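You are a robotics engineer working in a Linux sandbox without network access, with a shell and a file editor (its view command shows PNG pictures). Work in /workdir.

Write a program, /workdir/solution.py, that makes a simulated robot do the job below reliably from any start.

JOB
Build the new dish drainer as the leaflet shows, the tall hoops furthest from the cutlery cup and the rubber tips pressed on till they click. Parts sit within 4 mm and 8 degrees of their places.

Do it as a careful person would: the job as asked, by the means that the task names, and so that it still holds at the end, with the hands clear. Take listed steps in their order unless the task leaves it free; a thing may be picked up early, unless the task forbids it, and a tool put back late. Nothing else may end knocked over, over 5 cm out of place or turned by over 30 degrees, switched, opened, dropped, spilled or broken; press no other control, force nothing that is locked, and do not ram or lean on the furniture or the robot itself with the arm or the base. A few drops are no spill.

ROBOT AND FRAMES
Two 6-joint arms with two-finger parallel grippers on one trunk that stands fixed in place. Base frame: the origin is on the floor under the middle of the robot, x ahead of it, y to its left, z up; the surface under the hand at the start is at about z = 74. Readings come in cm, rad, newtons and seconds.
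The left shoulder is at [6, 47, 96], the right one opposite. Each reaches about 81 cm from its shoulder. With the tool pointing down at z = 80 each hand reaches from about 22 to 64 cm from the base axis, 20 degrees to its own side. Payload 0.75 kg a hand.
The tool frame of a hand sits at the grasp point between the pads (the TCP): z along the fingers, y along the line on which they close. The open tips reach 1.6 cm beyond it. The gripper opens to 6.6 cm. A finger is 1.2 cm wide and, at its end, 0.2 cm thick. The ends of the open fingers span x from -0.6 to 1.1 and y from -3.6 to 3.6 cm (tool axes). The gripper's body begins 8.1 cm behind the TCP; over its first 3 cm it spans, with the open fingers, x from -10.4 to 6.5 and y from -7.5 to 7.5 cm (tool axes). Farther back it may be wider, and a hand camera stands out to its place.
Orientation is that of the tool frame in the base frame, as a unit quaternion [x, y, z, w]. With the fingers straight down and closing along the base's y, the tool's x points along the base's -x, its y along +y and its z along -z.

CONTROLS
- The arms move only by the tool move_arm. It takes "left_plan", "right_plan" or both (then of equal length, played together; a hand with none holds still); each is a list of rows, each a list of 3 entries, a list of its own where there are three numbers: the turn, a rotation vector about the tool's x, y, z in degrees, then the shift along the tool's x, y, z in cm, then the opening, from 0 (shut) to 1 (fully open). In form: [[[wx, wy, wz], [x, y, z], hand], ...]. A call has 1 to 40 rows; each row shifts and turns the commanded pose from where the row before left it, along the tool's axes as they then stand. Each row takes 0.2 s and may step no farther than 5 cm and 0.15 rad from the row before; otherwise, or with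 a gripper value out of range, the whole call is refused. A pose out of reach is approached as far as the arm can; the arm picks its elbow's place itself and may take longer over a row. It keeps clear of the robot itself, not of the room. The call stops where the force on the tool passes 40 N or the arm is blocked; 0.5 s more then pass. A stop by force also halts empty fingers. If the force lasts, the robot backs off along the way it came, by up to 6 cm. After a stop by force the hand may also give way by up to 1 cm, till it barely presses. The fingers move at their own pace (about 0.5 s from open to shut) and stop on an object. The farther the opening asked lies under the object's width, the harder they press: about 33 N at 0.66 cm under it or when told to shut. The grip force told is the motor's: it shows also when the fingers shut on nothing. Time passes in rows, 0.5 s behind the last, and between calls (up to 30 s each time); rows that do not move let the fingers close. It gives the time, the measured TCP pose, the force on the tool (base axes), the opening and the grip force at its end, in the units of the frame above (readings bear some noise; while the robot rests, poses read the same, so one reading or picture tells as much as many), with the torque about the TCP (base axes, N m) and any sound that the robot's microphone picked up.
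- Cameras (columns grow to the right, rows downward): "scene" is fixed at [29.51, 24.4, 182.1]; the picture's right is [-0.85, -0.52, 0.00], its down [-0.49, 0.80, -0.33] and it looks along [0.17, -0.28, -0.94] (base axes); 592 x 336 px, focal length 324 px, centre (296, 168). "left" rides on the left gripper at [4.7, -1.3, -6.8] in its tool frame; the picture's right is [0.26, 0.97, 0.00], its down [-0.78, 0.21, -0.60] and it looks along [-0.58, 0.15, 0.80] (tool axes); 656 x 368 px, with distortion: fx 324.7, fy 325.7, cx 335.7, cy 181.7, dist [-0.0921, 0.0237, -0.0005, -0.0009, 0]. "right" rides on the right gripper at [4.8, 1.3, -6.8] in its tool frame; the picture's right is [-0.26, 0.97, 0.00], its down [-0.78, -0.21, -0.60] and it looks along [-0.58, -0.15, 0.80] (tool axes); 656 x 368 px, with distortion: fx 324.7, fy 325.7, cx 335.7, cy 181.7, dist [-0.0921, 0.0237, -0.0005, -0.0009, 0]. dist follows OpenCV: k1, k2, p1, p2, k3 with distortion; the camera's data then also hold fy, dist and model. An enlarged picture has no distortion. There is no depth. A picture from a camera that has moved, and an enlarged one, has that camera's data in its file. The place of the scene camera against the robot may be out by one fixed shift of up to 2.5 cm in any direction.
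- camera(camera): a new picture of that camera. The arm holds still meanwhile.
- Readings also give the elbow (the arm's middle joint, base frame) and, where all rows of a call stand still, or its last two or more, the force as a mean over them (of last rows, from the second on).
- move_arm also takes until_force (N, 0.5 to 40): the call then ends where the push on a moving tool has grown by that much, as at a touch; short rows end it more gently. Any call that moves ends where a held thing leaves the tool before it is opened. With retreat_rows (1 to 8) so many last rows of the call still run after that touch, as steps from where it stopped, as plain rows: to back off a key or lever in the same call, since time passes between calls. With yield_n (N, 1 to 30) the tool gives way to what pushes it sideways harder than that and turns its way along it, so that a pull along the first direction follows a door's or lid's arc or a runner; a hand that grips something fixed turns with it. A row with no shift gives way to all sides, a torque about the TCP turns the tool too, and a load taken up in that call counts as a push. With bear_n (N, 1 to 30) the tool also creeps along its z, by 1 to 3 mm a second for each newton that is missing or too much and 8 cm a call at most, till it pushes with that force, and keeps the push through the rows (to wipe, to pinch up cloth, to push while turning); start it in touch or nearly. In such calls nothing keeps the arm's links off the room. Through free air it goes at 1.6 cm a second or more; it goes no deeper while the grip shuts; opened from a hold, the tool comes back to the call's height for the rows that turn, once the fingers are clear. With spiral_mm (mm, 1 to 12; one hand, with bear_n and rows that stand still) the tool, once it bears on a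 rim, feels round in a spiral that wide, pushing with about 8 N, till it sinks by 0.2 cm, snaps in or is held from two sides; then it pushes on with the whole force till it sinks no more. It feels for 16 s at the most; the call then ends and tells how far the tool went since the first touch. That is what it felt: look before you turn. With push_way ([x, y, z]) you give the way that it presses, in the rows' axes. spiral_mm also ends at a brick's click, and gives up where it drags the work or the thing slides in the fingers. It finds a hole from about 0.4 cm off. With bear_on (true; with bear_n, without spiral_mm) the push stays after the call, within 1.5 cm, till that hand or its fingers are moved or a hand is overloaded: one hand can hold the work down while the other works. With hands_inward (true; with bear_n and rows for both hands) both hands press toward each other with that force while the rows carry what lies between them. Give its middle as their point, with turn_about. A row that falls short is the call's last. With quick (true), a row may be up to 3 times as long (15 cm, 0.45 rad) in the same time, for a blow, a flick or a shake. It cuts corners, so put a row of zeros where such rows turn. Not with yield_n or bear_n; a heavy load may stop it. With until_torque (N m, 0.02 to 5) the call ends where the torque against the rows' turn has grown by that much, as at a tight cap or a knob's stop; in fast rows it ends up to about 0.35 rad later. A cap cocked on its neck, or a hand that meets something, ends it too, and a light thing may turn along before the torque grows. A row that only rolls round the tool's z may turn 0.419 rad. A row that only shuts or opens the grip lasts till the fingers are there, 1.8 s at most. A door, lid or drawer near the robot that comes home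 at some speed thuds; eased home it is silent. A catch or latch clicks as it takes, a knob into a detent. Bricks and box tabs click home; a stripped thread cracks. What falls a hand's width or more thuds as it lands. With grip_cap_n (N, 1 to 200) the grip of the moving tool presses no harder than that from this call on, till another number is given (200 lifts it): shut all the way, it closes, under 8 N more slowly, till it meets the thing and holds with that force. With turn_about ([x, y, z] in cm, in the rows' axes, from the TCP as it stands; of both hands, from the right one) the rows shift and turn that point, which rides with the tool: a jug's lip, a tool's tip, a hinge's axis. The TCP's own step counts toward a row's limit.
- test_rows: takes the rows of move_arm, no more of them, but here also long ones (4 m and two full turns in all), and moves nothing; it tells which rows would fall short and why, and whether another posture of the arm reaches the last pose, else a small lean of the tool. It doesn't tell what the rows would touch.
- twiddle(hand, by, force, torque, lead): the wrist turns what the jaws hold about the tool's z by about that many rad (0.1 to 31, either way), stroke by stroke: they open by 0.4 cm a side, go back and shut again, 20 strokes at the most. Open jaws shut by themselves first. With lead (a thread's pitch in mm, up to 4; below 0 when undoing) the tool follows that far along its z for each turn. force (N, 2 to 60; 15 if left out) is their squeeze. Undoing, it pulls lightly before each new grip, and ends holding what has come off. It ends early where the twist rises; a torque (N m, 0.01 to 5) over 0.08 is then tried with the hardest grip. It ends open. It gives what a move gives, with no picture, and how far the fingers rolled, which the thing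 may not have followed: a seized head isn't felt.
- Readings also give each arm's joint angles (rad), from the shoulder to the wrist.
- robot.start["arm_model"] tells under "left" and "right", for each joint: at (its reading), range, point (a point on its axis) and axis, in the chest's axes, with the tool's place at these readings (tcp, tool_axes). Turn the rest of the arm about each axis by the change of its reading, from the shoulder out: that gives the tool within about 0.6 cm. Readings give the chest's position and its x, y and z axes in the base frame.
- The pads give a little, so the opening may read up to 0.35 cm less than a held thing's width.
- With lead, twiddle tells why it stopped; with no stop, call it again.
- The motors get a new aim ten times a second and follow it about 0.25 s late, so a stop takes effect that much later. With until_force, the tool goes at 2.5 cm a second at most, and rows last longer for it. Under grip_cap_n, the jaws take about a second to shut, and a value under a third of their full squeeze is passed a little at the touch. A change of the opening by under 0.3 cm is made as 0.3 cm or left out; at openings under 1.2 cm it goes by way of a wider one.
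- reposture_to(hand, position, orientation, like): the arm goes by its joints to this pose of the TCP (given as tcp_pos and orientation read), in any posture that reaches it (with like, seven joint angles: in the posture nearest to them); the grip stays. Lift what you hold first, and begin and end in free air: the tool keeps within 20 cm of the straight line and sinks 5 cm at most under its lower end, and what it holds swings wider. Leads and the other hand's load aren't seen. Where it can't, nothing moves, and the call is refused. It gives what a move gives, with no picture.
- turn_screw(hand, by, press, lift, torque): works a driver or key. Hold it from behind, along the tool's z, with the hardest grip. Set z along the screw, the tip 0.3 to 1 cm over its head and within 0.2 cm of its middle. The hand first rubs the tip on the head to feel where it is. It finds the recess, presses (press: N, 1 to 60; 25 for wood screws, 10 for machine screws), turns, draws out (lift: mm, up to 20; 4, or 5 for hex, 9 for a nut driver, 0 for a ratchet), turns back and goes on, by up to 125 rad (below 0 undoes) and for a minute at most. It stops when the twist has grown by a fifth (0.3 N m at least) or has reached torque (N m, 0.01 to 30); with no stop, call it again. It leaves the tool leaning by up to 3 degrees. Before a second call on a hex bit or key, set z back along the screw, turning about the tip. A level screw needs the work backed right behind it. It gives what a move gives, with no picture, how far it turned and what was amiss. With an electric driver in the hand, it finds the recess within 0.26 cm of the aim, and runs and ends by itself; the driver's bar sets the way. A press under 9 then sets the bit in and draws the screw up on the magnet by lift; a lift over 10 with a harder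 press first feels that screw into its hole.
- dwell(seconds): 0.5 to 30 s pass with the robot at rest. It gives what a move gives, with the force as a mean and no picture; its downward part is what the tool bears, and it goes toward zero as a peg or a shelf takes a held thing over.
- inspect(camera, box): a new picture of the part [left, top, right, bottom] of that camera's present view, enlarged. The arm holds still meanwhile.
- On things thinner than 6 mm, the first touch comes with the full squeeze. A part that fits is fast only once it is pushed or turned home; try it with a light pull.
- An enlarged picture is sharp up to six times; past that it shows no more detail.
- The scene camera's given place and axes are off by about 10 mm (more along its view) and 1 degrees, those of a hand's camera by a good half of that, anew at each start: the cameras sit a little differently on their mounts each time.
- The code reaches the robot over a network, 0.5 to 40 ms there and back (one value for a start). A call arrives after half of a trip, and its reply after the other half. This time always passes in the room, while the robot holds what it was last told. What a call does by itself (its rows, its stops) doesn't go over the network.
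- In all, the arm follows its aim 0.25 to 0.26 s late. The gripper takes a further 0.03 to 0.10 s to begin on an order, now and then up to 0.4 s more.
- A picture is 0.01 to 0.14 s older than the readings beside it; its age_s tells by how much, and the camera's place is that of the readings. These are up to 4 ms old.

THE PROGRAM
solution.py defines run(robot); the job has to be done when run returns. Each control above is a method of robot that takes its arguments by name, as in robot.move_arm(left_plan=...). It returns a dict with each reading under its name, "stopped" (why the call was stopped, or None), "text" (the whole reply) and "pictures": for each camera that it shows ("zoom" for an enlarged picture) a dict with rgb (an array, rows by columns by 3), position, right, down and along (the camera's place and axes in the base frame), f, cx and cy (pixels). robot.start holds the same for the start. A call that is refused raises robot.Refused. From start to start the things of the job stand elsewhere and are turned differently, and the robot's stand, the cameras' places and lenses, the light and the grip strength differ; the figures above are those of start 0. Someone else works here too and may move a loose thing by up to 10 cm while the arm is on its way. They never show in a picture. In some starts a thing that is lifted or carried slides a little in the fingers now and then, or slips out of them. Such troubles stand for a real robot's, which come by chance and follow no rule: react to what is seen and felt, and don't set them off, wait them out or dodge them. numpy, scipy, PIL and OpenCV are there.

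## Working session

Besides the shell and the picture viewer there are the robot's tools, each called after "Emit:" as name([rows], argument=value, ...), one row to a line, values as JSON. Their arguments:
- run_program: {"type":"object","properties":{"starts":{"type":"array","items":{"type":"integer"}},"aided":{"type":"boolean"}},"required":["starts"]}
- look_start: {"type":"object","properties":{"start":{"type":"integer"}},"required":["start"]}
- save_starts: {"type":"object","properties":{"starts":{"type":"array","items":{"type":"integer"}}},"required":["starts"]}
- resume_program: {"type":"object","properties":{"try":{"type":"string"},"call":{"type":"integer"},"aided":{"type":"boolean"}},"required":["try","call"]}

Start 0 reads:
clock: 0.0
left_tcp_pos: [34.64, 6.84, 101.24]
left_orientation: [0.003, 1.0, 0.01, -0.007]
left_contact_force: [0.3, -0.3, 0.6]
left_torque: [0.05, 0.01, 0.02]
left_opening: 6.59
left_gripper_force: 0.0
left_joint angles: [0.951, 0.51, 0.0, 0.997, 0.0, 1.66, 0.946]
left_elbow: [17.51, 30.79, 119.31]
right_tcp_pos: [39.35, -29.36, 104.19]
right_orientation: [-0.002, 1.0, -0.005, -0.009]
right_contact_force: [0.0, -0.2, 0.6]
right_torque: [0.03, -0.05, 0.0]
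right_opening: 6.59
right_gripper_force: 0.0
right_joint angles: [0.487, 0.073, 0.0, 1.541, 0.0, 1.546, 0.483]
right_elbow: [13.19, -43.21, 125.5]
chest position: [-0.01, -0.01, 96.0]
chest axes: [[1.0, 0.0, 0.0], [0.0, 1.0, 0.0], [0.0, 0.0, 1.0]]
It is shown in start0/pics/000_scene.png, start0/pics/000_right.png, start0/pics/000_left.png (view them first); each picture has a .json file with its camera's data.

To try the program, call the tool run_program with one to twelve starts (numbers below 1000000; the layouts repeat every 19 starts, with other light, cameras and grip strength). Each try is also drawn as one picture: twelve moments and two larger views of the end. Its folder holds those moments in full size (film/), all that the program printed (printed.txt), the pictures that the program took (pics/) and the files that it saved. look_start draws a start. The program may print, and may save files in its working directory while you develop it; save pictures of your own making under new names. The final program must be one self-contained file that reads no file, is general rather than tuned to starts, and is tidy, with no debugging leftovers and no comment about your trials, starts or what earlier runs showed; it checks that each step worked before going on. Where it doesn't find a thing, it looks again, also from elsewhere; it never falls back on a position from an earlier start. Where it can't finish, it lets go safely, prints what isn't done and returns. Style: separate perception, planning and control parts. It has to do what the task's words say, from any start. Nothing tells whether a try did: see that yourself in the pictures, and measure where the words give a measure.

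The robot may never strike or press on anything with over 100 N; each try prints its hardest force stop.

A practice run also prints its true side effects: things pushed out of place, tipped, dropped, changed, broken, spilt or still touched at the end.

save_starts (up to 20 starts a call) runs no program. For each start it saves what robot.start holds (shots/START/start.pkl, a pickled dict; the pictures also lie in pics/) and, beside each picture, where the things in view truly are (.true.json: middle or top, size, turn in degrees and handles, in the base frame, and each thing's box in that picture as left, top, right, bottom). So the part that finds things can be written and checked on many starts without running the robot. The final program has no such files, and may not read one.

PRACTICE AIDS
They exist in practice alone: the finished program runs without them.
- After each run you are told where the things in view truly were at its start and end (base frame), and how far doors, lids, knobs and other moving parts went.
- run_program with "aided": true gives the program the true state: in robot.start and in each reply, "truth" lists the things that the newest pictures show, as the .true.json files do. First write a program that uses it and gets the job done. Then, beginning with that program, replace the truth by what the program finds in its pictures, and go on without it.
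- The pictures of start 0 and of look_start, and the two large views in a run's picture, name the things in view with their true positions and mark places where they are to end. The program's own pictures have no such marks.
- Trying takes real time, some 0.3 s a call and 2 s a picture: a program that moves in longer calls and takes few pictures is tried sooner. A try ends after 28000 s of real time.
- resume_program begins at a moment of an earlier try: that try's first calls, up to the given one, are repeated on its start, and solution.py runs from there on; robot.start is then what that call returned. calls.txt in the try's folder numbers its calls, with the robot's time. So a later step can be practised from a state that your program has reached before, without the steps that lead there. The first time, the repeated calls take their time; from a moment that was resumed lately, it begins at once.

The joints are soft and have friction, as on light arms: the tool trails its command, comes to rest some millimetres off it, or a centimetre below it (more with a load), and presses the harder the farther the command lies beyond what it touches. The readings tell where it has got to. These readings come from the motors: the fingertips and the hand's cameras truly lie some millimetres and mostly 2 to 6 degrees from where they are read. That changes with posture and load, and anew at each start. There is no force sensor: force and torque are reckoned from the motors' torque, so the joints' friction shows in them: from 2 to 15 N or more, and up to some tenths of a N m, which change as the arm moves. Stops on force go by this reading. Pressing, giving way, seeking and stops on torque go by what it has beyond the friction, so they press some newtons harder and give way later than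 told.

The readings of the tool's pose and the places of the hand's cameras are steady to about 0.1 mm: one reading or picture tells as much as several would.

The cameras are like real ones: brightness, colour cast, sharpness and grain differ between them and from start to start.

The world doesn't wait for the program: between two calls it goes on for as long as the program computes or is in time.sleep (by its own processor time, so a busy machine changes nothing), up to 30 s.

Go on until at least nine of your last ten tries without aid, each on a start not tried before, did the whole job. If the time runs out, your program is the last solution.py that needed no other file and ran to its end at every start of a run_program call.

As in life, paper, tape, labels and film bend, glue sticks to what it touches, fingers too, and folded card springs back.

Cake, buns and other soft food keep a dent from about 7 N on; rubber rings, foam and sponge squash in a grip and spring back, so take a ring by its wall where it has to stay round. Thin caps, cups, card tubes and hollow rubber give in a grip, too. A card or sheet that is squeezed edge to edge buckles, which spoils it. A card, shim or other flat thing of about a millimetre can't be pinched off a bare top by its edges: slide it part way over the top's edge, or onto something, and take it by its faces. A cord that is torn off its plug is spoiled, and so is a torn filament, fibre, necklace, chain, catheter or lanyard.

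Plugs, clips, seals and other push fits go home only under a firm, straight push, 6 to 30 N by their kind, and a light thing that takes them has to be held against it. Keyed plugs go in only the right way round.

```bash
cd /workdir; ls -laR . | head -50; cat start0/pics/*.json; nproc; free -g; python3 -c "import cv2, numpy, scipy; print(cv2.__version__, numpy.__version__, scipy.__version__)"; pip list 2>/dev/null
```

```text
.:
total 16
drwxr-xr-x  4 agent agent 4096 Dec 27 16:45 .
drwxr-xr-x 22 root  root  4096 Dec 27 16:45 ..
drwxr-xr-x  2 agent agent 4096 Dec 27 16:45 pics
drwxr-xr-x  3 agent agent 4096 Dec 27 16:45 start0

./pics:
total 8
drwxr-xr-x 2 agent agent 4096 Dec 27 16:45 .
drwxr-xr-x 4 agent agent 4096 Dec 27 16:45 ..

./start0:
total 12
drwxr-xr-x 3 agent agent 4096 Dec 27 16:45 .
drwxr-xr-x 4 agent agent 4096 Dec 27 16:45 ..
drwxr-xr-x 2 agent agent 4096 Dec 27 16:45 pics

./start0/pics:
total 1060
drwxr-xr-x 2 agent agent   4096 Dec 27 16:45 .
drwxr-xr-x 3 agent agent   4096 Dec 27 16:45 ..
-rw-r--r-- 1 agent agent    275 Jan  1  1970 000_left.json
-rw-r--r-- 1 agent agent 364276 Jan  1  1970 000_left.png
-rw-r--r-- 1 agent agent    276 Jan  1  1970 000_right.json
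-rw-r--r-- 1 agent agent 378580 Jan  1  1970 000_right.png
-rw-r--r-- 1 agent agent    192 Jan  1  1970 000_scene.json
-rw-r--r-- 1 agent agent 318890 Jan  1  1970 000_scene.png
{"position": [29.93, 5.51, 107.97], "right": [-0.2519, 0.9676, 0.0208], "down": [0.7845, 0.1915, 0.5899], "along": [0.5667, 0.1649, -0.8072], "f": 324.7, "cx": 335.7, "cy": 181.7, "fy": 325.7, "dist": [-0.0921, 0.0237, -0.0005, -0.0009, 0], "model": "radial", "age_s": 0.039}{"position": [34.74, -28.0, 111.04], "right": [0.2523, 0.9675, -0.0149], "down": [0.7861, -0.1959, 0.5862], "along": [0.5642, -0.1595, -0.81], "f": 324.7, "cx": 335.7, "cy": 181.7, "fy": 325.7, "dist": [-0.0921, 0.0237, -0.0005, -0.0009, 0], "model": "radial", "age_s": 0.048}{"position": [29.51, 24.4, 182.1], "right": [-0.853, -0.5219, 0.0], "down": [-0.4919, 0.804, -0.334], "along": [0.1743, -0.2849, -0.9426], "f": 323.5, "cx": 296.0, "cy": 168.0, "age_s": 0.113}2
               total        used        free      shared  buff/cache   available
Mem:               3           0           3           0           0           3
Swap:              0           0           0
4.12.0 2.3.5 1.16.1
```

View /workdir/start0/pics/000_scene.png

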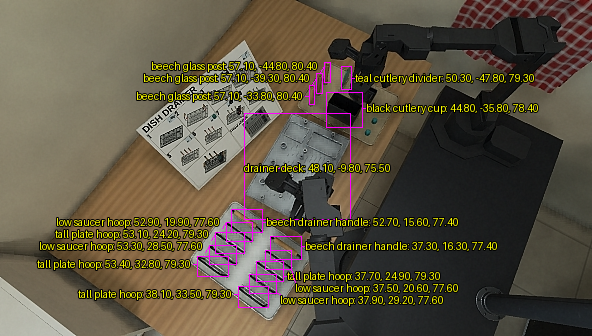

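View /workdir/start0/pics/000_right.png

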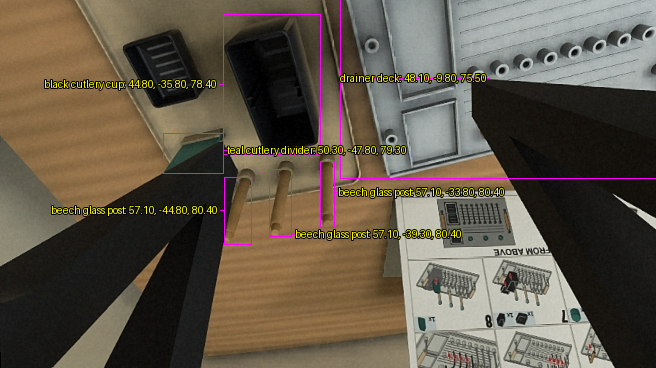

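View /workdir/start0/pics/000_left.png

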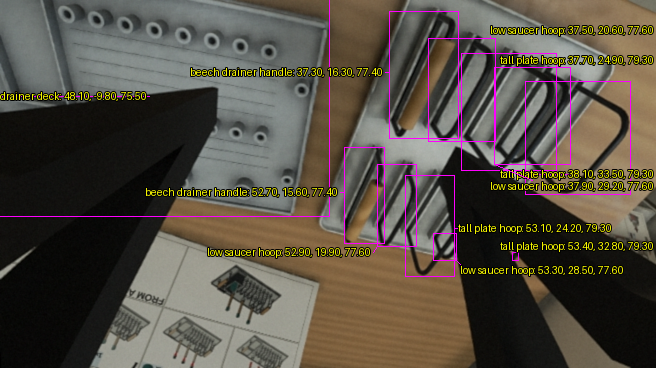

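Emit:
save_starts(starts=[0,1,2,3,4,5,6,7,8,9,10,11,12,13,14,15,16,17,18])

```text
shots/0: start.pkl, pics/000_scene.true.json, pics/000_right.true.json, pics/000_left.true.json
shots/1: start.pkl, pics/000_scene.true.json, pics/000_right.true.json, pics/000_left.true.json
shots/2: start.pkl, pics/000_scene.true.json, pics/000_right.true.json, pics/000_left.true.json
shots/3: start.pkl, pics/000_scene.true.json, pics/000_right.true.json, pics/000_left.true.json
shots/4: start.pkl, pics/000_scene.true.json, pics/000_right.true.json, pics/000_left.true.json
shots/5: start.pkl, pics/000_scene.true.json, pics/000_right.true.json, pics/000_left.true.json
shots/6: start.pkl, pics/000_scene.true.json, pics/000_right.true.json, pics/000_left.true.json
shots/7: start.pkl, pics/000_scene.true.json, pics/000_right.true.json, pics/000_left.true.json
shots/8: start.pkl, pics/000_scene.true.json, pics/000_right.true.json, pics/000_left.true.json
shots/9: start.pkl, pics/000_scene.true.json, pics/000_right.true.json, pics/000_left.true.json
shots/10: start.pkl, pics/000_scene.true.json, pics/000_right.true.json, pics/000_left.true.json
shots/11: start.pkl, pics/000_scene.true.json, pics/000_right.true.json, pics/000_left.true.json
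shots/12: start.pkl, pics/000_scene.true.json, pics/000_right.true.json, pics/000_left.true.json
shots/13: start.pkl, pics/000_scene.true.json, pics/000_right.true.json, pics/000_left.true.json
shots/14: start.pkl, pics/000_scene.true.json, pics/000_right.true.json, pics/000_left.true.json
shots/15: start.pkl, pics/000_scene.true.json, pics/000_right.true.json, pics/000_left.true.json
shots/16: start.pkl, pics/000_scene.true.json, pics/000_right.true.json, pics/000_left.true.json
shots/17: start.pkl, pics/000_scene.true.json, pics/000_right.true.json, pics/000_left.true.json
shots/18: start.pkl, pics/000_scene.true.json, pics/000_right.true.json, pics/000_left.true.json
```

Emit:
look_start(start=1)

```text
clock: 0.0
left_tcp_pos: [32.36, 14.38, 101.4]
left_orientation: [0.002, 1.0, 0.008, -0.006]
left_contact_force: [-0.8, -0.2, 0.0]
left_torque: [-0.04, -0.02, -0.02]
left_opening: 6.6
left_gripper_force: 0.1
left_joint angles: [0.892, 0.222, 0.0, 1.435, 0.0, 1.504, 0.887]
left_elbow: [13.81, 37.31, 124.01]
right_tcp_pos: [27.66, -8.28, 104.82]
right_orientation: [-0.002, 1.0, -0.009, -0.005]
right_contact_force: [0.1, -0.3, 0.6]
right_torque: [-0.07, 0.0, 0.0]
right_opening: 6.6
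right_gripper_force: 0.0
right_joint angles: [1.059, 0.311, 0.0, 1.19, 0.002, 1.66, 1.056]
right_elbow: [13.3, -34.0, 122.7]
chest position: [0.01, 0.02, 96.01]
chest axes: [[1.0, 0.0, 0.0], [0.0, 1.0, 0.0], [0.0, 0.0, 1.0]]
pictures: runs/002_start1/pics/000_scene.png, runs/002_start1/pics/000_right.png, runs/002_start1/pics/000_left.png
```

```bash
cd /workdir; ls shots/0 shots/0/pics; cat shots/0/pics/000_scene.true.json; echo; python3 -c "
import pickle
s=pickle.load(open('shots/0/start.pkl','rb'))
for k,v in s.items():
    if k=='pictures':
        for c,p in v.items(): print(c,{a:(b if a!='rgb' else b.shape) for a,b in p.items()})
    else: print(k,v)
"
```

```text
shots/0:
pics
start.pkl

shots/0/pics:
000_left.json
000_left.png
000_left.true.json
000_right.json
000_right.png
000_right.true.json
000_scene.json
000_scene.png
000_scene.true.json
{"time_s": 0.0, "things": [{"name": "drainer deck", "centre": [48.1, -9.8, 75.5], "size": [35.0, 24.0, 3.0], "yaw": -87.0, "tilt": 0, "foot_top_z": [74.0, 77.0], "box": [244, 113, 350, 219]}, {"name": "tall plate hoop", "centre": [53.4, 32.8, 79.3], "size": [0.6, 9.8, 9.9], "yaw": -93.0, "tilt": 0, "foot_top_z": [74.4, 84.3], "box": [197, 256, 228, 276]}, {"name": "tall plate hoop", "centre": [37.7, 24.9, 79.3], "size": [0.6, 9.8, 9.9], "yaw": -93.0, "tilt": 0, "foot_top_z": [74.4, 84.3], "box": [256, 261, 283, 281]}, {"name": "tall plate hoop", "centre": [53.1, 24.2, 79.3], "size": [0.6, 9.8, 9.9], "yaw": -93.0, "tilt": 0, "foot_top_z": [74.4, 84.3], "box": [215, 232, 244, 253]}, {"name": "tall plate hoop", "centre": [38.1, 33.5, 79.3], "size": [0.6, 9.8, 9.9], "yaw": -93.0, "tilt": 0, "foot_top_z": [74.4, 84.3], "box": [238, 286, 268, 307]}, {"name": "low saucer hoop", "centre": [53.3, 28.5, 77.6], "size": [0.6, 9.8, 6.4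], "yaw": -93.0, "tilt": 0, "foot_top_z": [74.4, 80.8], "box": [209, 245, 236, 264]}, {"name": "low saucer hoop", "centre": [37.5, 20.6, 77.6], "size": [0.6, 9.8, 6.4], "yaw": -93.0, "tilt": 0, "foot_top_z": [74.4, 80.8], "box": [265, 250, 291, 269]}, {"name": "low saucer hoop", "centre": [52.9, 19.9, 77.6], "size": [0.6, 9.8, 6.4], "yaw": -93.0, "tilt": 0, "foot_top_z": [74.4, 80.8], "box": [226, 222, 252, 241]}, {"name": "low saucer hoop", "centre": [37.9, 29.2, 77.6], "size": [0.6, 9.8, 6.4], "yaw": -93.0, "tilt": 0, "foot_top_z": [74.4, 80.8], "box": [249, 274, 276, 293]}, {"name": "beech drainer handle", "centre": [52.7, 15.6, 77.4], "size": [1.6, 11.8, 6.0], "yaw": -93.0, "tilt": 0, "foot_top_z": [74.4, 80.4], "box": [231, 209, 262, 232]}, {"name": "beech drainer handle", "centre": [37.3, 16.3, 77.4], "size": [1.6, 11.8, 6.0], "yaw": -93.0, "tilt": 0, "foot_top_z": [74.4, 80.4], "box": [270, 236, 301, 259]}, {"name": "beech glass post", "centre": [57.1, -33.8, 80.4], "size": [1.4, 1.4, 12.1], "yaw": -90.0, "tilt": 0, "foot_top_z": [74.4, 86.5], "box": [309, 85, 314, 104]}, {"name": "beech glass post", "centre": [57.1, -39.3, 80.4], "size": [1.4, 1.4, 12.1], "yaw": -90.0, "tilt": 0, "foot_top_z": [74.4, 86.5], "box": [316, 73, 322, 93]}, {"name": "beech glass post", "centre": [57.1, -44.8, 80.4], "size": [1.4, 1.4, 12.1], "yaw": -90.0, "tilt": 0, "foot_top_z": [74.4, 86.5], "box": [324, 62, 330, 82]}, {"name": "black cutlery cup", "centre": [44.8, -35.8, 78.4], "size": [5.6, 11.0, 8.0], "yaw": -90.0, "tilt": 0, "foot_top_z": [74.4, 82.4], "box": [326, 92, 362, 127]}, {"name": "teal cutlery divider", "centre": [50.3, -47.8, 79.3], "size": [4.9, 0.4, 9.8], "yaw": -90.0, "tilt": 0, "foot_top_z": [74.4, 84.2], "box": [341, 66, 351, 89]}]}
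stopped None
text clock: 0.0
left_tcp_pos: [34.64, 6.84, 101.24]
left_orientation: [0.003, 1.0, 0.01, -0.007]
left_contact_force: [0.3, -0.3, 0.6]
left_torque: [0.05, 0.01, 0.02]
left_opening: 6.59
left_gripper_force: 0.0
left_joint angles: [0.951, 0.51, 0.0, 0.997, 0.0, 1.66, 0.946]
left_elbow: [17.51, 30.79, 119.31]
right_tcp_pos: [39.35, -29.36, 104.19]
right_orientation: [-0.002, 1.0, -0.005, -0.009]
right_contact_force: [0.0, -0.2, 0.6]
right_torque: [0.03, -0.05, 0.0]
right_opening: 6.59
right_gripper_force: 0.0
right_joint angles: [0.487, 0.073, 0.0, 1.541, 0.0, 1.546, 0.483]
right_elbow: [13.19, -43.21, 125.5]
chest position: [-0.01, -0.01, 96.0]
chest axes: [[1.0, 0.0, 0.0], [0.0, 1.0, 0.0], [0.0, 0.0, 1.0]]
clock 0.0
left_tcp_pos [34.64, 6.84, 101.24]
left_orientation [0.003, 1.0, 0.01, -0.007]
left_contact_force [0.3, -0.3, 0.6]
left_torque [0.05, 0.01, 0.02]
left_opening 6.59
left_gripper_force 0.0
left_joint angles [0.951, 0.51, 0.0, 0.997, 0.0, 1.66, 0.946]
left_elbow [17.51, 30.79, 119.31]
right_tcp_pos [39.35, -29.36, 104.19]
right_orientation [-0.002, 1.0, -0.005, -0.009]
right_contact_force [0.0, -0.2, 0.6]
right_torque [0.03, -0.05, 0.0]
right_opening 6.59
right_gripper_force 0.0
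right_joint angles [0.487, 0.073, 0.0, 1.541, 0.0, 1.546, 0.483]
right_elbow [13.19, -43.21, 125.5]
chest position [-0.01, -0.01, 96.0]
chest axes [[1.0, 0.0, 0.0], [0.0, 1.0, 0.0], [0.0, 0.0, 1.0]]
scene {'position': array([ 29.51,  24.4 , 182.1 ]), 'right': array([-0.853 , -0.5219,  0.    ]), 'down': array([-0.4919,  0.804 , -0.334 ]), 'along': array([ 0.1743, -0.2849, -0.9426]), 'f': 323.5, 'cx': 296.0, 'cy': 168.0, 'age_s': 0.113, 'rgb': (336, 592, 3)}
right {'position': array([ 34.74, -28.  , 111.04]), 'right': array([ 0.2523,  0.9675, -0.0149]), 'down': array([ 0.7861, -0.1959,  0.5862]), 'along': array([ 0.5642, -0.1595, -0.81  ]), 'f': 324.7, 'cx': 335.7, 'cy': 181.7, 'fy': 325.7, 'dist': array([-0.0921,  0.0237, -0.0005, -0.0009,  0.    ]), 'model': 'radial', 'age_s': 0.048, 'rgb': (368, 656, 3)}
left {'position': array([ 29.93,   5.51, 107.97]), 'right': array([-0.2519,  0.9676,  0.0208]), 'down': array([0.7845, 0.1915, 0.5899]), 'along': array([ 0.5667,  0.1649, -0.8072]), 'f': 324.7, 'cx': 335.7, 'cy': 181.7, 'fy': 325.7, 'dist': array([-0.0921,  0.0237, -0.0005, -0.0009,  0.    ]), 'model': 'radial', 'age_s': 0.039, 'rgb': (368, 656, 3)}
arm_model {'left': {'at': [0.95103, 0.50999, 0.0, 0.99641, 0.0007, 1.65928, 0.94562], 'range': [[-3.05433, 3.05433], [-1.81514, 1.22173], [0.0, 0.0], [0.03491, 3.10669], [-3.05433, 3.05433], [-1.8326, 2.19911], [-3.05433, 3.05433]], 'point': [[6.0, 47.0, -4.8], [6.0, 47.0, 0.0], [6.0, 47.0, 0.0], [17.53, 30.85, 23.27], [29.12, 14.6, 24.56], [34.92, 6.48, 25.2], [34.76, 6.68, 14.73]], 'axis': [[0.0, 0.0, -1.0], [0.814, 0.5809, 0.0], [0.0, 0.0, 0.0], [0.814, 0.5809, 0.0], [-0.5797, 0.8123, -0.0643], [0.814, 0.5808, -0.0008], [0.0146, -0.0192, 0.9997]], 'slides': [False, False, False, False, False, False, False], 'tcp': [34.63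, 6.86, 5.23], 'tool_axes': [[-0.9999, 0.0045, 0.0139], [0.0048, 0.9998, 0.0192], [-0.0138, 0.0192, -0.9997]]}, 'right': {'at': [0.48712, 0.07383, 0.0, 1.54182, -0.00035, 1.54619, 0.48346], 'range': [[-3.05433, 3.05433], [-1.81514, 1.22173], [0.0, 0.0], [0.03491, 3.10669], [-3.05433, 3.05433], [-1.8326, 2.19911], [-3.05433, 3.05433]], 'point': [[6.0, -47.0, -4.81], [6.0, -47.0, 0.0], [6.0, -47.0, 0.0], [13.2, -43.18, 29.48], [30.86, -33.83, 28.58], [39.69, -29.16, 28.14], [39.5, -29.26, 17.66]], 'axis': [[0.0, 0.0, 1.0], [-0.4681, 0.8837, 0.0], [0.0, 0.0, 0.0], [-0.4681, 0.8837, 0.0], [0.8828, 0.4676, -0.0448], [-0.4681, 0.8837, -0.0003], [-0.0177, -0.0097, -0.9998]], 'slides': [False, False, False, False, False, False, False], 'tcp': [39.34, -29.35, 8.17], 'tool_axes': [[-0.9999, -0.0028, 0.0169], [-0.003, 0.9999, -0.0097], [-0.0169, -0.0097, -0.9998]]}}
```

View /workdir/runs/002_start1/pics/000_scene.png

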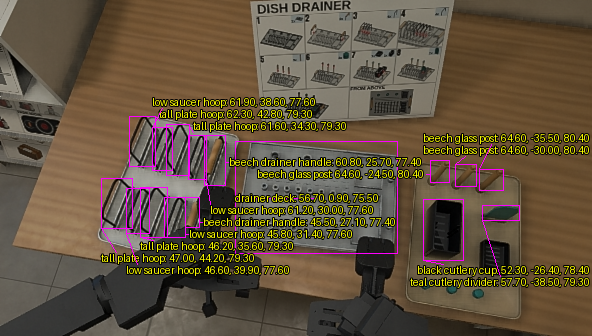

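```bash
cd /workdir; mkdir -p view; cat > mont.py <<'E'
import pickle, numpy as np, cv2, json
ims=[]
for i in range(19):
    s=pickle.load(open(f'shots/{i}/start.pkl','rb'))
    im=s['pictures']['scene']['rgb'].copy()
    print(i,im.shape,s['pictures']['scene']['position'],s['pictures']['scene']['along'],s['pictures']['scene']['f'],s['pictures']['left']['rgb'].shape,s['pictures']['left']['f'],s['pictures']['left'].get('dist'), s['left_tcp_pos'],s['right_tcp_pos'])
    im=cv2.resize(im,(592,336))
    cv2.putText(im,str(i),(5,25),0,1,(255,255,0),2)
    ims.append(im)
ims.append(np.zeros_like(ims[0]));ims.append(np.zeros_like(ims[0]))
for k in range(0,21,9):
    sub=ims[k:k+9]
    rows=[np.hstack(sub[j:j+3]) for j in range(0,len(sub),3)]
    cv2.imwrite(f'view/m{k}.png',np.vstack(rows)[:,:,::-1])
E
python3 mont.py
python3 - <<'E'
import json
for i in range(19):
    t=json.load(open(f'/workdir/shots/{i}/pics/000_scene.true.json'))['things']
    print(i)
    from collections import OrderedDict
    d=OrderedDict()
    for x in t: d.setdefault(x['name'],[]).append(x)
    for n,l in d.items(): print('   ',n,l[0]['size'],l[0]['yaw'],[tuple(x['centre'][:2]) for x in l], l[0]['foot_top_z'])
E
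```

```text
0 (336, 592, 3) [ 29.51  24.4  182.1 ] [ 0.1743 -0.2849 -0.9426] 323.5 (368, 656, 3) 324.7 [-0.0921  0.0237 -0.0005 -0.0009  0.    ] [34.64, 6.84, 101.24] [39.35, -29.36, 104.19]
1 (336, 592, 3) [ 22.38   1.02 177.01] [ 0.3416  0.051  -0.9385] 461.6 (368, 656, 3) 324.7 [-0.0921  0.0237 -0.0005 -0.0009  0.    ] [32.36, 14.38, 101.4] [27.66, -8.28, 104.82]
2 (336, 592, 3) [  6.07  81.6  142.75] [ 0.3776 -0.6506 -0.6589] 461.6 (368, 656, 3) 324.7 [-0.0921  0.0237 -0.0005 -0.0009  0.    ] [35.13, 22.68, 103.59] [27.87, -7.44, 105.18]
3 (336, 592, 3) [-55.28 102.64 186.44] [ 0.5635 -0.583  -0.5852] 461.6 (368, 656, 3) 324.7 [-0.0921  0.0237 -0.0005 -0.0009  0.    ] [38.58, 15.82, 97.95] [30.39, -18.05, 107.56]
4 (336, 592, 3) [ 29.78  38.82 182.38] [ 0.1421 -0.2429 -0.9596] 245.5 (368, 656, 3) 324.7 [-0.0921  0.0237 -0.0005 -0.0009  0.    ] [37.0, 19.54, 101.59] [27.08, -10.01, 106.92]
5 (336, 592, 3) [ 18.85   8.42 183.  ] [ 0.2455 -0.049  -0.9682] 461.6 (368, 656, 3) 324.7 [-0.0921  0.0237 -0.0005 -0.0009  0.    ] [33.61, 10.82, 99.57] [33.21, -11.85, 101.03]
6 (336, 592, 3) [ 28.3   -0.24 179.6 ] [ 0.213   0.0661 -0.9748] 461.6 (368, 656, 3) 324.7 [-0.0921  0.0237 -0.0005 -0.0009  0.    ] [32.95, 12.71, 98.47] [33.35, -11.37, 99.4]
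7 (336, 592, 3) [ 20.95  26.79 179.18] [ 0.3053 -0.1783 -0.9354] 379.3 (368, 656, 3) 324.7 [-0.0921  0.0237 -0.0005 -0.0009  0.    ] [31.24, 16.72, 104.42] [27.86, -7.4, 103.77]
8 (336, 592, 3) [ 16.17  13.34 178.77] [ 0.2236 -0.1084 -0.9686] 301.5 (368, 656, 3) 324.7 [-0.0921  0.0237 -0.0005 -0.0009  0.    ] [32.43, 14.0, 98.69] [42.56, -25.81, 97.74]
9 (336, 592, 3) [ 10.75 -28.4  215.94] [ 0.2549  0.1634 -0.9531] 461.6 (368, 656, 3) 324.7 [-0.0921  0.0237 -0.0005 -0.0009  0.    ] [28.25, 6.35, 107.04] [38.71, -27.72, 101.1]
10 (336, 592, 3) [-22.05 102.58 126.91] [ 0.5273 -0.7793 -0.3386] 461.6 (368, 656, 3) 324.7 [-0.0921  0.0237 -0.0005 -0.0009  0.    ] [27.95, 7.56, 104.83] [42.02, -23.64, 98.93]
11 (336, 592, 3) [ 17.53 -34.39 207.01] [ 0.1972  0.2937 -0.9354] 461.5 (368, 656, 3) 324.7 [-0.0921  0.0237 -0.0005 -0.0009  0.    ] [36.99, 19.35, 100.84] [31.96, -15.01, 104.2]
12 (336, 592, 3) [  6.04  11.4  217.69] [ 0.3081 -0.068  -0.9489] 461.6 (368, 656, 3) 324.7 [-0.0921  0.0237 -0.0005 -0.0009  0.    ] [31.88, 15.42, 105.36] [33.32, -11.68, 105.13]
13 (336, 592, 3) [-18.2   92.2  221.16] [ 0.3766 -0.4979 -0.7812] 461.6 (368, 656, 3) 324.7 [-0.0921  0.0237 -0.0005 -0.0009  0.    ] [32.33, 14.46, 105.65] [32.28, -14.27, 99.39]
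14 (336, 592, 3) [ 34.43  76.34 142.01] [ 0.1069 -0.7868 -0.6078] 365.7 (368, 656, 3) 324.7 [-0.0921  0.0237 -0.0005 -0.0009  0.    ] [32.85, 13.2, 101.53] [32.3, -14.3, 104.54]
15 (336, 592, 3) [ 16.5    7.47 217.54] [ 0.259  -0.0052 -0.9659] 461.6 (368, 656, 3) 324.7 [-0.0921  0.0237 -0.0005 -0.0009  0.    ] [30.77, 17.5, 106.6] [32.71, -13.26, 98.84]
16 (336, 592, 3) [ 17.34  -2.46 179.96] [ 0.2875 -0.0057 -0.9578] 461.4 (368, 656, 3) 324.7 [-0.0921  0.0237 -0.0005 -0.0009  0.    ] [28.4, 5.66, 106.35] [40.0, -20.1, 99.58]
17 (336, 592, 3) [ 17.71  20.78 180.7 ] [ 0.2368 -0.2495 -0.939 ] 342.0 (368, 656, 3) 324.7 [-0.0921  0.0237 -0.0005 -0.0009  0.    ] [34.02, 9.72, 102.08] [33.46, -25.12, 102.92]
18 (336, 592, 3) [ 16.6   -2.85 179.72] [ 0.2111  0.1101 -0.9712] 461.6 (368, 656, 3) 324.7 [-0.0921  0.0237 -0.0005 -0.0009  0.    ] [30.62, 17.9, 107.9] [34.02, -9.13, 98.36]
0
    drainer deck [35.0, 24.0, 3.0] -87.0 [(48.1, -9.8)] [74.0, 77.0]
    tall plate hoop [0.6, 9.8, 9.9] -93.0 [(53.4, 32.8), (37.7, 24.9), (53.1, 24.2), (38.1, 33.5)] [74.4, 84.3]
    low saucer hoop [0.6, 9.8, 6.4] -93.0 [(53.3, 28.5), (37.5, 20.6), (52.9, 19.9), (37.9, 29.2)] [74.4, 80.8]
    beech drainer handle [1.6, 11.8, 6.0] -93.0 [(52.7, 15.6), (37.3, 16.3)] [74.4, 80.4]
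    beech glass post [1.4, 1.4, 12.1] -90.0 [(57.1, -33.8), (57.1, -39.3), (57.1, -44.8)] [74.4, 86.5]
    black cutlery cup [5.6, 11.0, 8.0] -90.0 [(44.8, -35.8)] [74.4, 82.4]
    teal cutlery divider [4.9, 0.4, 9.8] -90.0 [(50.3, -47.8)] [74.4, 84.2]
1
    drainer deck [35.0, 24.0, 3.0] -87.0 [(56.7, 0.9)] [74.0, 77.0]
    tall plate hoop [0.6, 9.8, 9.9] -95.0 [(62.3, 42.8), (46.2, 35.6), (61.6, 34.3), (47.0, 44.2)] [74.4, 84.3]
    low saucer hoop [0.6, 9.8, 6.4] -95.0 [(61.9, 38.6), (45.8, 31.4), (61.2, 30.0), (46.6, 39.9)] [74.4, 80.8]
    beech drainer handle [1.6, 11.8, 6.0] -95.0 [(60.8, 25.7), (45.5, 27.1)] [74.4, 80.4]
    beech glass post [1.4, 1.4, 12.1] -90.0 [(64.6, -24.5), (64.6, -30.0), (64.6, -35.5)] [74.4, 86.5]
    black cutlery cup [5.6, 11.0, 8.0] -90.0 [(52.3, -26.4)] [74.4, 82.4]
    teal cutlery divider [4.9, 0.4, 9.8] -90.0 [(57.7, -38.5)] [74.4, 84.2]
2
    drainer deck [35.0, 24.0, 3.0] -86.0 [(43.0, 6.1)] [74.0, 77.0]
    tall plate hoop [0.6, 9.8, 9.9] -94.0 [(48.7, 47.1), (32.7, 39.6), (48.1, 38.5), (33.3, 48.2)] [74.4, 84.3]
    low saucer hoop [0.6, 9.8, 6.4] -94.0 [(48.4, 42.8), (32.4, 35.3), (47.7, 34.2), (33.0, 43.9)] [74.4, 80.8]
    beech drainer handle [1.6, 11.8, 6.0] -94.0 [(47.4, 29.9), (32.1, 31.0)] [74.4, 80.4]
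    beech glass post [1.4, 1.4, 12.1] -91.0 [(50.2, -18.8), (50.2, -24.3), (50.1, -29.8)] [74.4, 86.5]
    black cutlery cup [5.6, 11.0, 8.0] -91.0 [(37.9, -20.7)] [74.4, 82.4]
    teal cutlery divider [4.9, 0.4, 9.8] -91.0 [(43.3, -32.7)] [74.4, 84.2]
3
    drainer deck [35.0, 24.0, 3.0] -95.0 [(43.8, -4.6)] [74.0, 77.0]
    tall plate hoop [0.6, 9.8, 9.9] -90.0 [(46.8, 39.5), (31.4, 30.9), (46.8, 30.9), (31.4, 39.5)] [74.4, 84.3]
    low saucer hoop [0.6, 9.8, 6.4] -90.0 [(46.8, 35.2), (31.4, 26.6), (46.8, 26.6), (31.4, 35.2)] [74.4, 80.8]
    beech drainer handle [1.6, 11.8, 6.0] -90.0 [(46.8, 22.3), (31.4, 22.3)] [74.4, 80.4]
    beech glass post [1.4, 1.4, 12.1] -90.0 [(52.1, -28.8), (52.1, -34.3), (52.1, -39.8)] [74.4, 86.5]
    black cutlery cup [5.6, 11.0, 8.0] -90.0 [(39.8, -30.8)] [74.4, 82.4]
    teal cutlery divider [4.9, 0.4, 9.8] -90.0 [(45.3, -42.8)] [74.4, 84.2]
4
    drainer deck [35.0, 24.0, 3.0] -93.0 [(47.7, 0.1)] [74.0, 77.0]
    tall plate hoop [0.6, 9.8, 9.9] -92.0 [(51.8, 44.7), (36.2, 36.6), (51.6, 36.2), (36.4, 45.2)] [74.4, 84.3]
    low saucer hoop [0.6, 9.8, 6.4] -92.0 [(51.7, 40.4), (36.0, 32.3), (51.4, 31.9), (36.3, 40.9)] [74.4, 80.8]
    beech drainer handle [1.6, 11.8, 6.0] -92.0 [(51.3, 27.6), (35.9, 28.0)] [74.4, 80.4]
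    beech glass post [1.4, 1.4, 12.1] -90.0 [(57.1, -23.8), (57.1, -29.3), (57.1, -34.8)] [74.4, 86.5]
    black cutlery cup [5.6, 11.0, 8.0] -90.0 [(44.8, -25.8)] [74.4, 82.4]
    teal cutlery divider [4.9, 0.4, 9.8] -90.0 [(50.3, -37.8)] [74.4, 84.2]
5
    drainer deck [35.0, 24.0, 3.0] -91.0 [(40.9, -3.0)] [74.0, 77.0]
    tall plate hoop [0.6, 9.8, 9.9] -90.0 [(50.0, 40.0), (34.7, 31.3), (50.1, 31.4), (34.6, 39.9)] [74.4, 84.3]
    low saucer hoop [0.6, 9.8, 6.4] -90.0 [(50.0, 35.7), (34.7, 27.0), (50.1, 27.1), (34.6, 35.6)] [74.4, 80.8]
    beech drainer handle [1.6, 11.8, 6.0] -90.0 [(50.1, 22.8), (34.7, 22.7)] [74.4, 80.4]
    beech glass post [1.4, 1.4, 12.1] -93.0 [(52.2, -28.9), (51.9, -34.4), (51.7, -39.9)] [74.4, 86.5]
    black cutlery cup [5.6, 11.0, 8.0] -93.0 [(39.8, -30.3)] [74.4, 82.4]
    teal cutlery divider [4.9, 0.4, 9.8] -93.0 [(44.7, -42.6)] [74.4, 84.2]
6
    drainer deck [35.0, 24.0, 3.0] -87.0 [(53.8, 0.2)] [74.0, 77.0]
    tall plate hoop [0.6, 9.8, 9.9] -84.0 [(56.3, 43.1), (41.9, 32.9), (57.2, 34.5), (41.0, 41.5)] [74.4, 84.3]
    low saucer hoop [0.6, 9.8, 6.4] -84.0 [(56.7, 38.8), (42.3, 28.6), (57.6, 30.3), (41.4, 37.2)] [74.4, 80.8]
    beech drainer handle [1.6, 11.8, 6.0] -84.0 [(58.1, 26.0), (42.8, 24.4)] [74.4, 80.4]
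    beech glass post [1.4, 1.4, 12.1] -90.0 [(62.1, -23.8), (62.1, -29.3), (62.1, -34.8)] [74.4, 86.5]
    black cutlery cup [5.6, 11.0, 8.0] -90.0 [(49.8, -25.8)] [74.4, 82.4]
    teal cutlery divider [4.9, 0.4, 9.8] -90.0 [(55.3, -37.8)] [74.4, 84.2]
7
    drainer deck [35.0, 24.0, 3.0] -91.0 [(52.5, 5.2)] [74.0, 77.0]
    tall plate hoop [0.6, 9.8, 9.9] -88.0 [(55.8, 50.2), (40.8, 41.0), (56.2, 41.6), (40.4, 49.6)] [74.4, 84.3]
    low saucer hoop [0.6, 9.8, 6.4] -88.0 [(56.0, 45.9), (40.9, 36.7), (56.3, 37.4), (40.6, 45.3)] [74.4, 80.8]
    beech drainer handle [1.6, 11.8, 6.0] -88.0 [(56.5, 33.1), (41.1, 32.4)] [74.4, 80.4]
    beech glass post [1.4, 1.4, 12.1] -92.0 [(62.7, -18.9), (62.5, -24.4), (62.4, -29.9)] [74.4, 86.5]
    black cutlery cup [5.6, 11.0, 8.0] -92.0 [(50.3, -20.6)] [74.4, 82.4]
    teal cutlery divider [4.9, 0.4, 9.8] -92.0 [(55.5, -32.7)] [74.4, 84.2]
8
    drainer deck [35.0, 24.0, 3.0] -91.0 [(48.2, -3.5)] [74.0, 77.0]
    tall plate hoop [0.6, 9.8, 9.9] -90.0 [(51.3, 37.8), (35.9, 29.3), (51.3, 29.2), (35.9, 37.9)] [74.4, 84.3]
    low saucer hoop [0.6, 9.8, 6.4] -90.0 [(51.3, 33.5), (35.9, 25.0), (51.3, 24.9), (35.9, 33.6)] [74.4, 80.8]
    beech drainer handle [1.6, 11.8, 6.0] -90.0 [(51.3, 20.6), (35.9, 20.7)] [74.4, 80.4]
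    beech glass post [1.4, 1.4, 12.1] -86.0 [(57.8, -27.4), (58.2, -32.9), (58.6, -38.4)] [74.4, 86.5]
    black cutlery cup [5.6, 11.0, 8.0] -86.0 [(45.7, -30.4)] [74.4, 82.4]
    black sponge dish [5.6, 7.0, 2.6] -86.0 [(43.1, -42.6)] [74.4, 77.0]
9
    drainer deck [35.0, 24.0, 3.0] -87.0 [(53.5, -14.5)] [74.0, 77.0]
    tall plate hoop [0.6, 9.8, 9.9] -91.0 [(59.5, 28.4), (43.9, 20.2), (59.3, 19.8), (44.1, 28.8)] [74.4, 84.3]
    low saucer hoop [0.6, 9.8, 6.4] -91.0 [(59.4, 24.1), (43.8, 15.9), (59.2, 15.5), (44.0, 24.5)] [74.4, 80.8]
    beech drainer handle [1.6, 11.8, 6.0] -91.0 [(59.1, 11.2), (43.7, 11.6)] [74.4, 80.4]
    beech glass post [1.4, 1.4, 12.1] -90.0 [(62.1, -38.8), (62.1, -44.3), (62.1, -49.8)] [74.4, 86.5]
    black cutlery cup [5.6, 11.0, 8.0] -90.0 [(49.8, -40.8)] [74.4, 82.4]
    teal cutlery divider [4.9, 0.4, 9.8] -90.0 [(55.3, -52.8)] [74.4, 84.2]
10
    drainer deck [35.0, 24.0, 3.0] -92.0 [(41.9, -4.9)] [74.0, 77.0]
    tall plate hoop [0.6, 9.8, 9.9] -93.0 [(49.8, 39.1), (34.1, 31.2), (49.5, 30.5), (34.5, 39.8)] [74.4, 84.3]
    low saucer hoop [0.6, 9.8, 6.4] -93.0 [(49.7, 34.8), (33.9, 26.9), (49.3, 26.2), (34.3, 35.5)] [74.4, 80.8]
    beech drainer handle [1.6, 11.8, 6.0] -93.0 [(49.1, 21.9), (33.7, 22.6)] [74.4, 80.4]
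    beech glass post [1.4, 1.4, 12.1] -90.0 [(52.1, -28.8), (52.1, -34.3)] [74.4, 86.5]
    black cutlery cup [5.6, 11.0, 8.0] -90.0 [(39.8, -30.8)] [74.4, 82.4]
    teal cutlery divider [4.9, 0.4, 9.8] -90.0 [(45.3, -42.8)] [74.4, 84.2]
    black sponge dish [5.6, 7.0, 2.6] -90.0 [(36.3, -42.8)] [74.4, 77.0]
11
    drainer deck [35.0, 24.0, 3.0] -87.0 [(52.3, 0.6)] [74.0, 77.0]
    tall plate hoop [0.6, 9.8, 9.9] -89.0 [(55.4, 41.3), (40.1, 32.5), (55.5, 32.7), (40.0, 41.1)] [74.4, 84.3]
    low saucer hoop [0.6, 9.8, 6.4] -89.0 [(55.5, 37.0), (40.2, 28.2), (55.6, 28.4), (40.1, 36.8)] [74.4, 80.8]
    beech drainer handle [1.6, 11.8, 6.0] -89.0 [(55.6, 24.1), (40.2, 23.9)] [74.4, 80.4]
    beech glass post [1.4, 1.4, 12.1] -90.0 [(60.7, -23.5), (60.7, -29.0), (60.7, -34.5)] [74.4, 86.5]
    black cutlery cup [5.6, 11.0, 8.0] -90.0 [(48.4, -25.5)] [74.4, 82.4]
    teal cutlery divider [4.9, 0.4, 9.8] -90.0 [(53.9, -37.5)] [74.4, 84.2]
12
    drainer deck [35.0, 24.0, 3.0] -91.0 [(47.0, -4.0)] [74.0, 77.0]
    tall plate hoop [0.6, 9.8, 9.9] -95.0 [(52.1, 39.4), (36.0, 32.2), (51.3, 30.8), (36.8, 40.8)] [74.4, 84.3]
    low saucer hoop [0.6, 9.8, 6.4] -95.0 [(51.7, 35.1), (35.6, 28.0), (50.9, 26.6), (36.4, 36.5)] [74.4, 80.8]
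    beech drainer handle [1.6, 11.8, 6.0] -95.0 [(50.5, 22.3), (35.2, 23.7)] [74.4, 80.4]
    beech glass post [1.4, 1.4, 12.1] -95.0 [(59.1, -29.7), (58.7, -35.2), (58.2, -40.6)] [74.4, 86.5]
    black cutlery cup [5.6, 11.0, 8.0] -95.0 [(46.7, -30.7)] [74.4, 82.4]
    teal cutlery divider [4.9, 0.4, 9.8] -95.0 [(51.2, -43.1)] [74.4, 84.2]
13
    drainer deck [35.0, 24.0, 3.0] -89.0 [(48.4, 1.8)] [74.0, 77.0]
    tall plate hoop [0.6, 9.8, 9.9] -89.0 [(52.3, 44.5), (37.1, 35.6), (52.5, 35.9), (37.0, 44.2)] [74.4, 84.3]
    low saucer hoop [0.6, 9.8, 6.4] -89.0 [(52.4, 40.2), (37.2, 31.3), (52.6, 31.6), (37.0, 39.9)] [74.4, 80.8]
    beech drainer handle [1.6, 11.8, 6.0] -89.0 [(52.7, 27.3), (37.3, 27.0)] [74.4, 80.4]
    beech glass post [1.4, 1.4, 12.1] -94.0 [(57.0, -23.8), (56.6, -29.3), (56.3, -34.8)] [74.4, 86.5]
    black cutlery cup [5.6, 11.0, 8.0] -94.0 [(44.6, -25.0)] [74.4, 82.4]
    teal cutlery divider [4.9, 0.4, 9.8] -94.0 [(49.3, -37.3)] [74.4, 84.2]
14
    drainer deck [35.0, 24.0, 3.0] -83.0 [(53.6, -3.8)] [74.0, 77.0]
    tall plate hoop [0.6, 9.8, 9.9] -89.0 [(59.8, 38.1), (44.6, 29.2), (60.0, 29.5), (44.4, 37.7)] [74.4, 84.3]
    low saucer hoop [0.6, 9.8, 6.4] -89.0 [(59.9, 33.8), (44.7, 24.9), (60.1, 25.2), (44.5, 33.4)] [74.4, 80.8]
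    beech drainer handle [1.6, 11.8, 6.0] -89.0 [(60.2, 20.9), (44.8, 20.6)] [74.4, 80.4]
    beech glass post [1.4, 1.4, 12.1] -90.0 [(62.1, -28.8), (62.1, -34.3), (62.1, -39.8)] [74.4, 86.5]
    black cutlery cup [5.6, 11.0, 8.0] -90.0 [(49.8, -30.8)] [74.4, 82.4]
    teal cutlery divider [4.9, 0.4, 9.8] -90.0 [(55.3, -42.8)] [74.4, 84.2]
15
    drainer deck [35.0, 24.0, 3.0] -91.0 [(56.6, 1.1)] [74.0, 77.0]
    tall plate hoop [0.6, 9.8, 9.9] -88.0 [(61.2, 42.0), (46.2, 32.8), (61.6, 33.4), (45.8, 41.4)] [74.4, 84.3]
    low saucer hoop [0.6, 9.8, 6.4] -88.0 [(61.4, 37.7), (46.3, 28.5), (61.7, 29.1), (46.0, 37.1)] [74.4, 80.8]
    beech drainer handle [1.6, 11.8, 6.0] -88.0 [(61.9, 24.8), (46.5, 24.2)] [74.4, 80.4]
    beech glass post [1.4, 1.4, 12.1] -96.0 [(69.0, -25.2), (68.4, -30.7), (67.9, -36.2)] [74.4, 86.5]
    black cutlery cup [5.6, 11.0, 8.0] -96.0 [(56.6, -25.9)] [74.4, 82.4]
    teal cutlery divider [4.9, 0.4, 9.8] -96.0 [(60.8, -38.4)] [74.4, 84.2]
16
    drainer deck [35.0, 24.0, 3.0] -96.0 [(52.2, -9.1)] [74.0, 77.0]
    tall plate hoop [0.6, 9.8, 9.9] -89.0 [(58.4, 32.3), (43.1, 23.5), (58.5, 23.7), (43.0, 32.1)] [74.4, 84.3]
    low saucer hoop [0.6, 9.8, 6.4] -89.0 [(58.5, 28.0), (43.2, 19.2), (58.6, 19.4), (43.1, 27.8)] [74.4, 80.8]
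    beech drainer handle [1.6, 11.8, 6.0] -89.0 [(58.6, 15.1), (43.2, 14.9)] [74.4, 80.4]
    beech glass post [1.4, 1.4, 12.1] -92.0 [(64.1, -34.8), (63.9, -40.3), (63.8, -45.8)] [74.4, 86.5]
    black cutlery cup [5.6, 11.0, 8.0] -92.0 [(51.7, -36.5)] [74.4, 82.4]
    teal cutlery divider [4.9, 0.4, 9.8] -92.0 [(56.9, -48.6)] [74.4, 84.2]
17
    drainer deck [35.0, 24.0, 3.0] -93.0 [(41.4, -8.7)] [74.0, 77.0]
    tall plate hoop [0.6, 9.8, 9.9] -96.0 [(49.3, 34.0), (33.1, 27.2), (48.4, 25.5), (34.0, 35.7)] [74.4, 84.3]
    low saucer hoop [0.6, 9.8, 6.4] -96.0 [(48.8, 29.7), (32.6, 22.9), (47.9, 21.2), (33.5, 31.5)] [74.4, 80.8]
    beech drainer handle [1.6, 11.8, 6.0] -96.0 [(47.4, 16.9), (32.1, 18.7)] [74.4, 80.4]
    beech glass post [1.4, 1.4, 12.1] -86.0 [(51.5, -32.6), (51.9, -38.1), (52.2, -43.6)] [74.4, 86.5]
    black cutlery cup [5.6, 11.0, 8.0] -86.0 [(39.4, -35.4)] [74.4, 82.4]
    black sponge dish [5.6, 7.0, 2.6] -86.0 [(36.7, -47.6)] [74.4, 77.0]
18
    drainer deck [35.0, 24.0, 3.0] -84.0 [(42.6, 0.8)] [74.0, 77.0]
    tall plate hoop [0.6, 9.8, 9.9] -91.0 [(49.0, 41.8), (33.4, 33.6), (48.8, 33.2), (33.6, 42.2)] [74.4, 84.3]
    low saucer hoop [0.6, 9.8, 6.4] -91.0 [(48.9, 37.5), (33.4, 29.3), (48.7, 28.9), (33.5, 37.9)] [74.4, 80.8]
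    beech drainer handle [1.6, 11.8, 6.0] -91.0 [(48.7, 24.6), (33.3, 25.0)] [74.4, 80.4]
    beech glass post [1.4, 1.4, 12.1] -90.0 [(52.1, -23.8), (52.1, -29.3), (52.1, -34.8)] [74.4, 86.5]
    black cutlery cup [5.6, 11.0, 8.0] -90.0 [(39.8, -25.8)] [74.4, 82.4]
    teal cutlery divider [4.9, 0.4, 9.8] -90.0 [(45.3, -37.8)] [74.4, 84.2]
```

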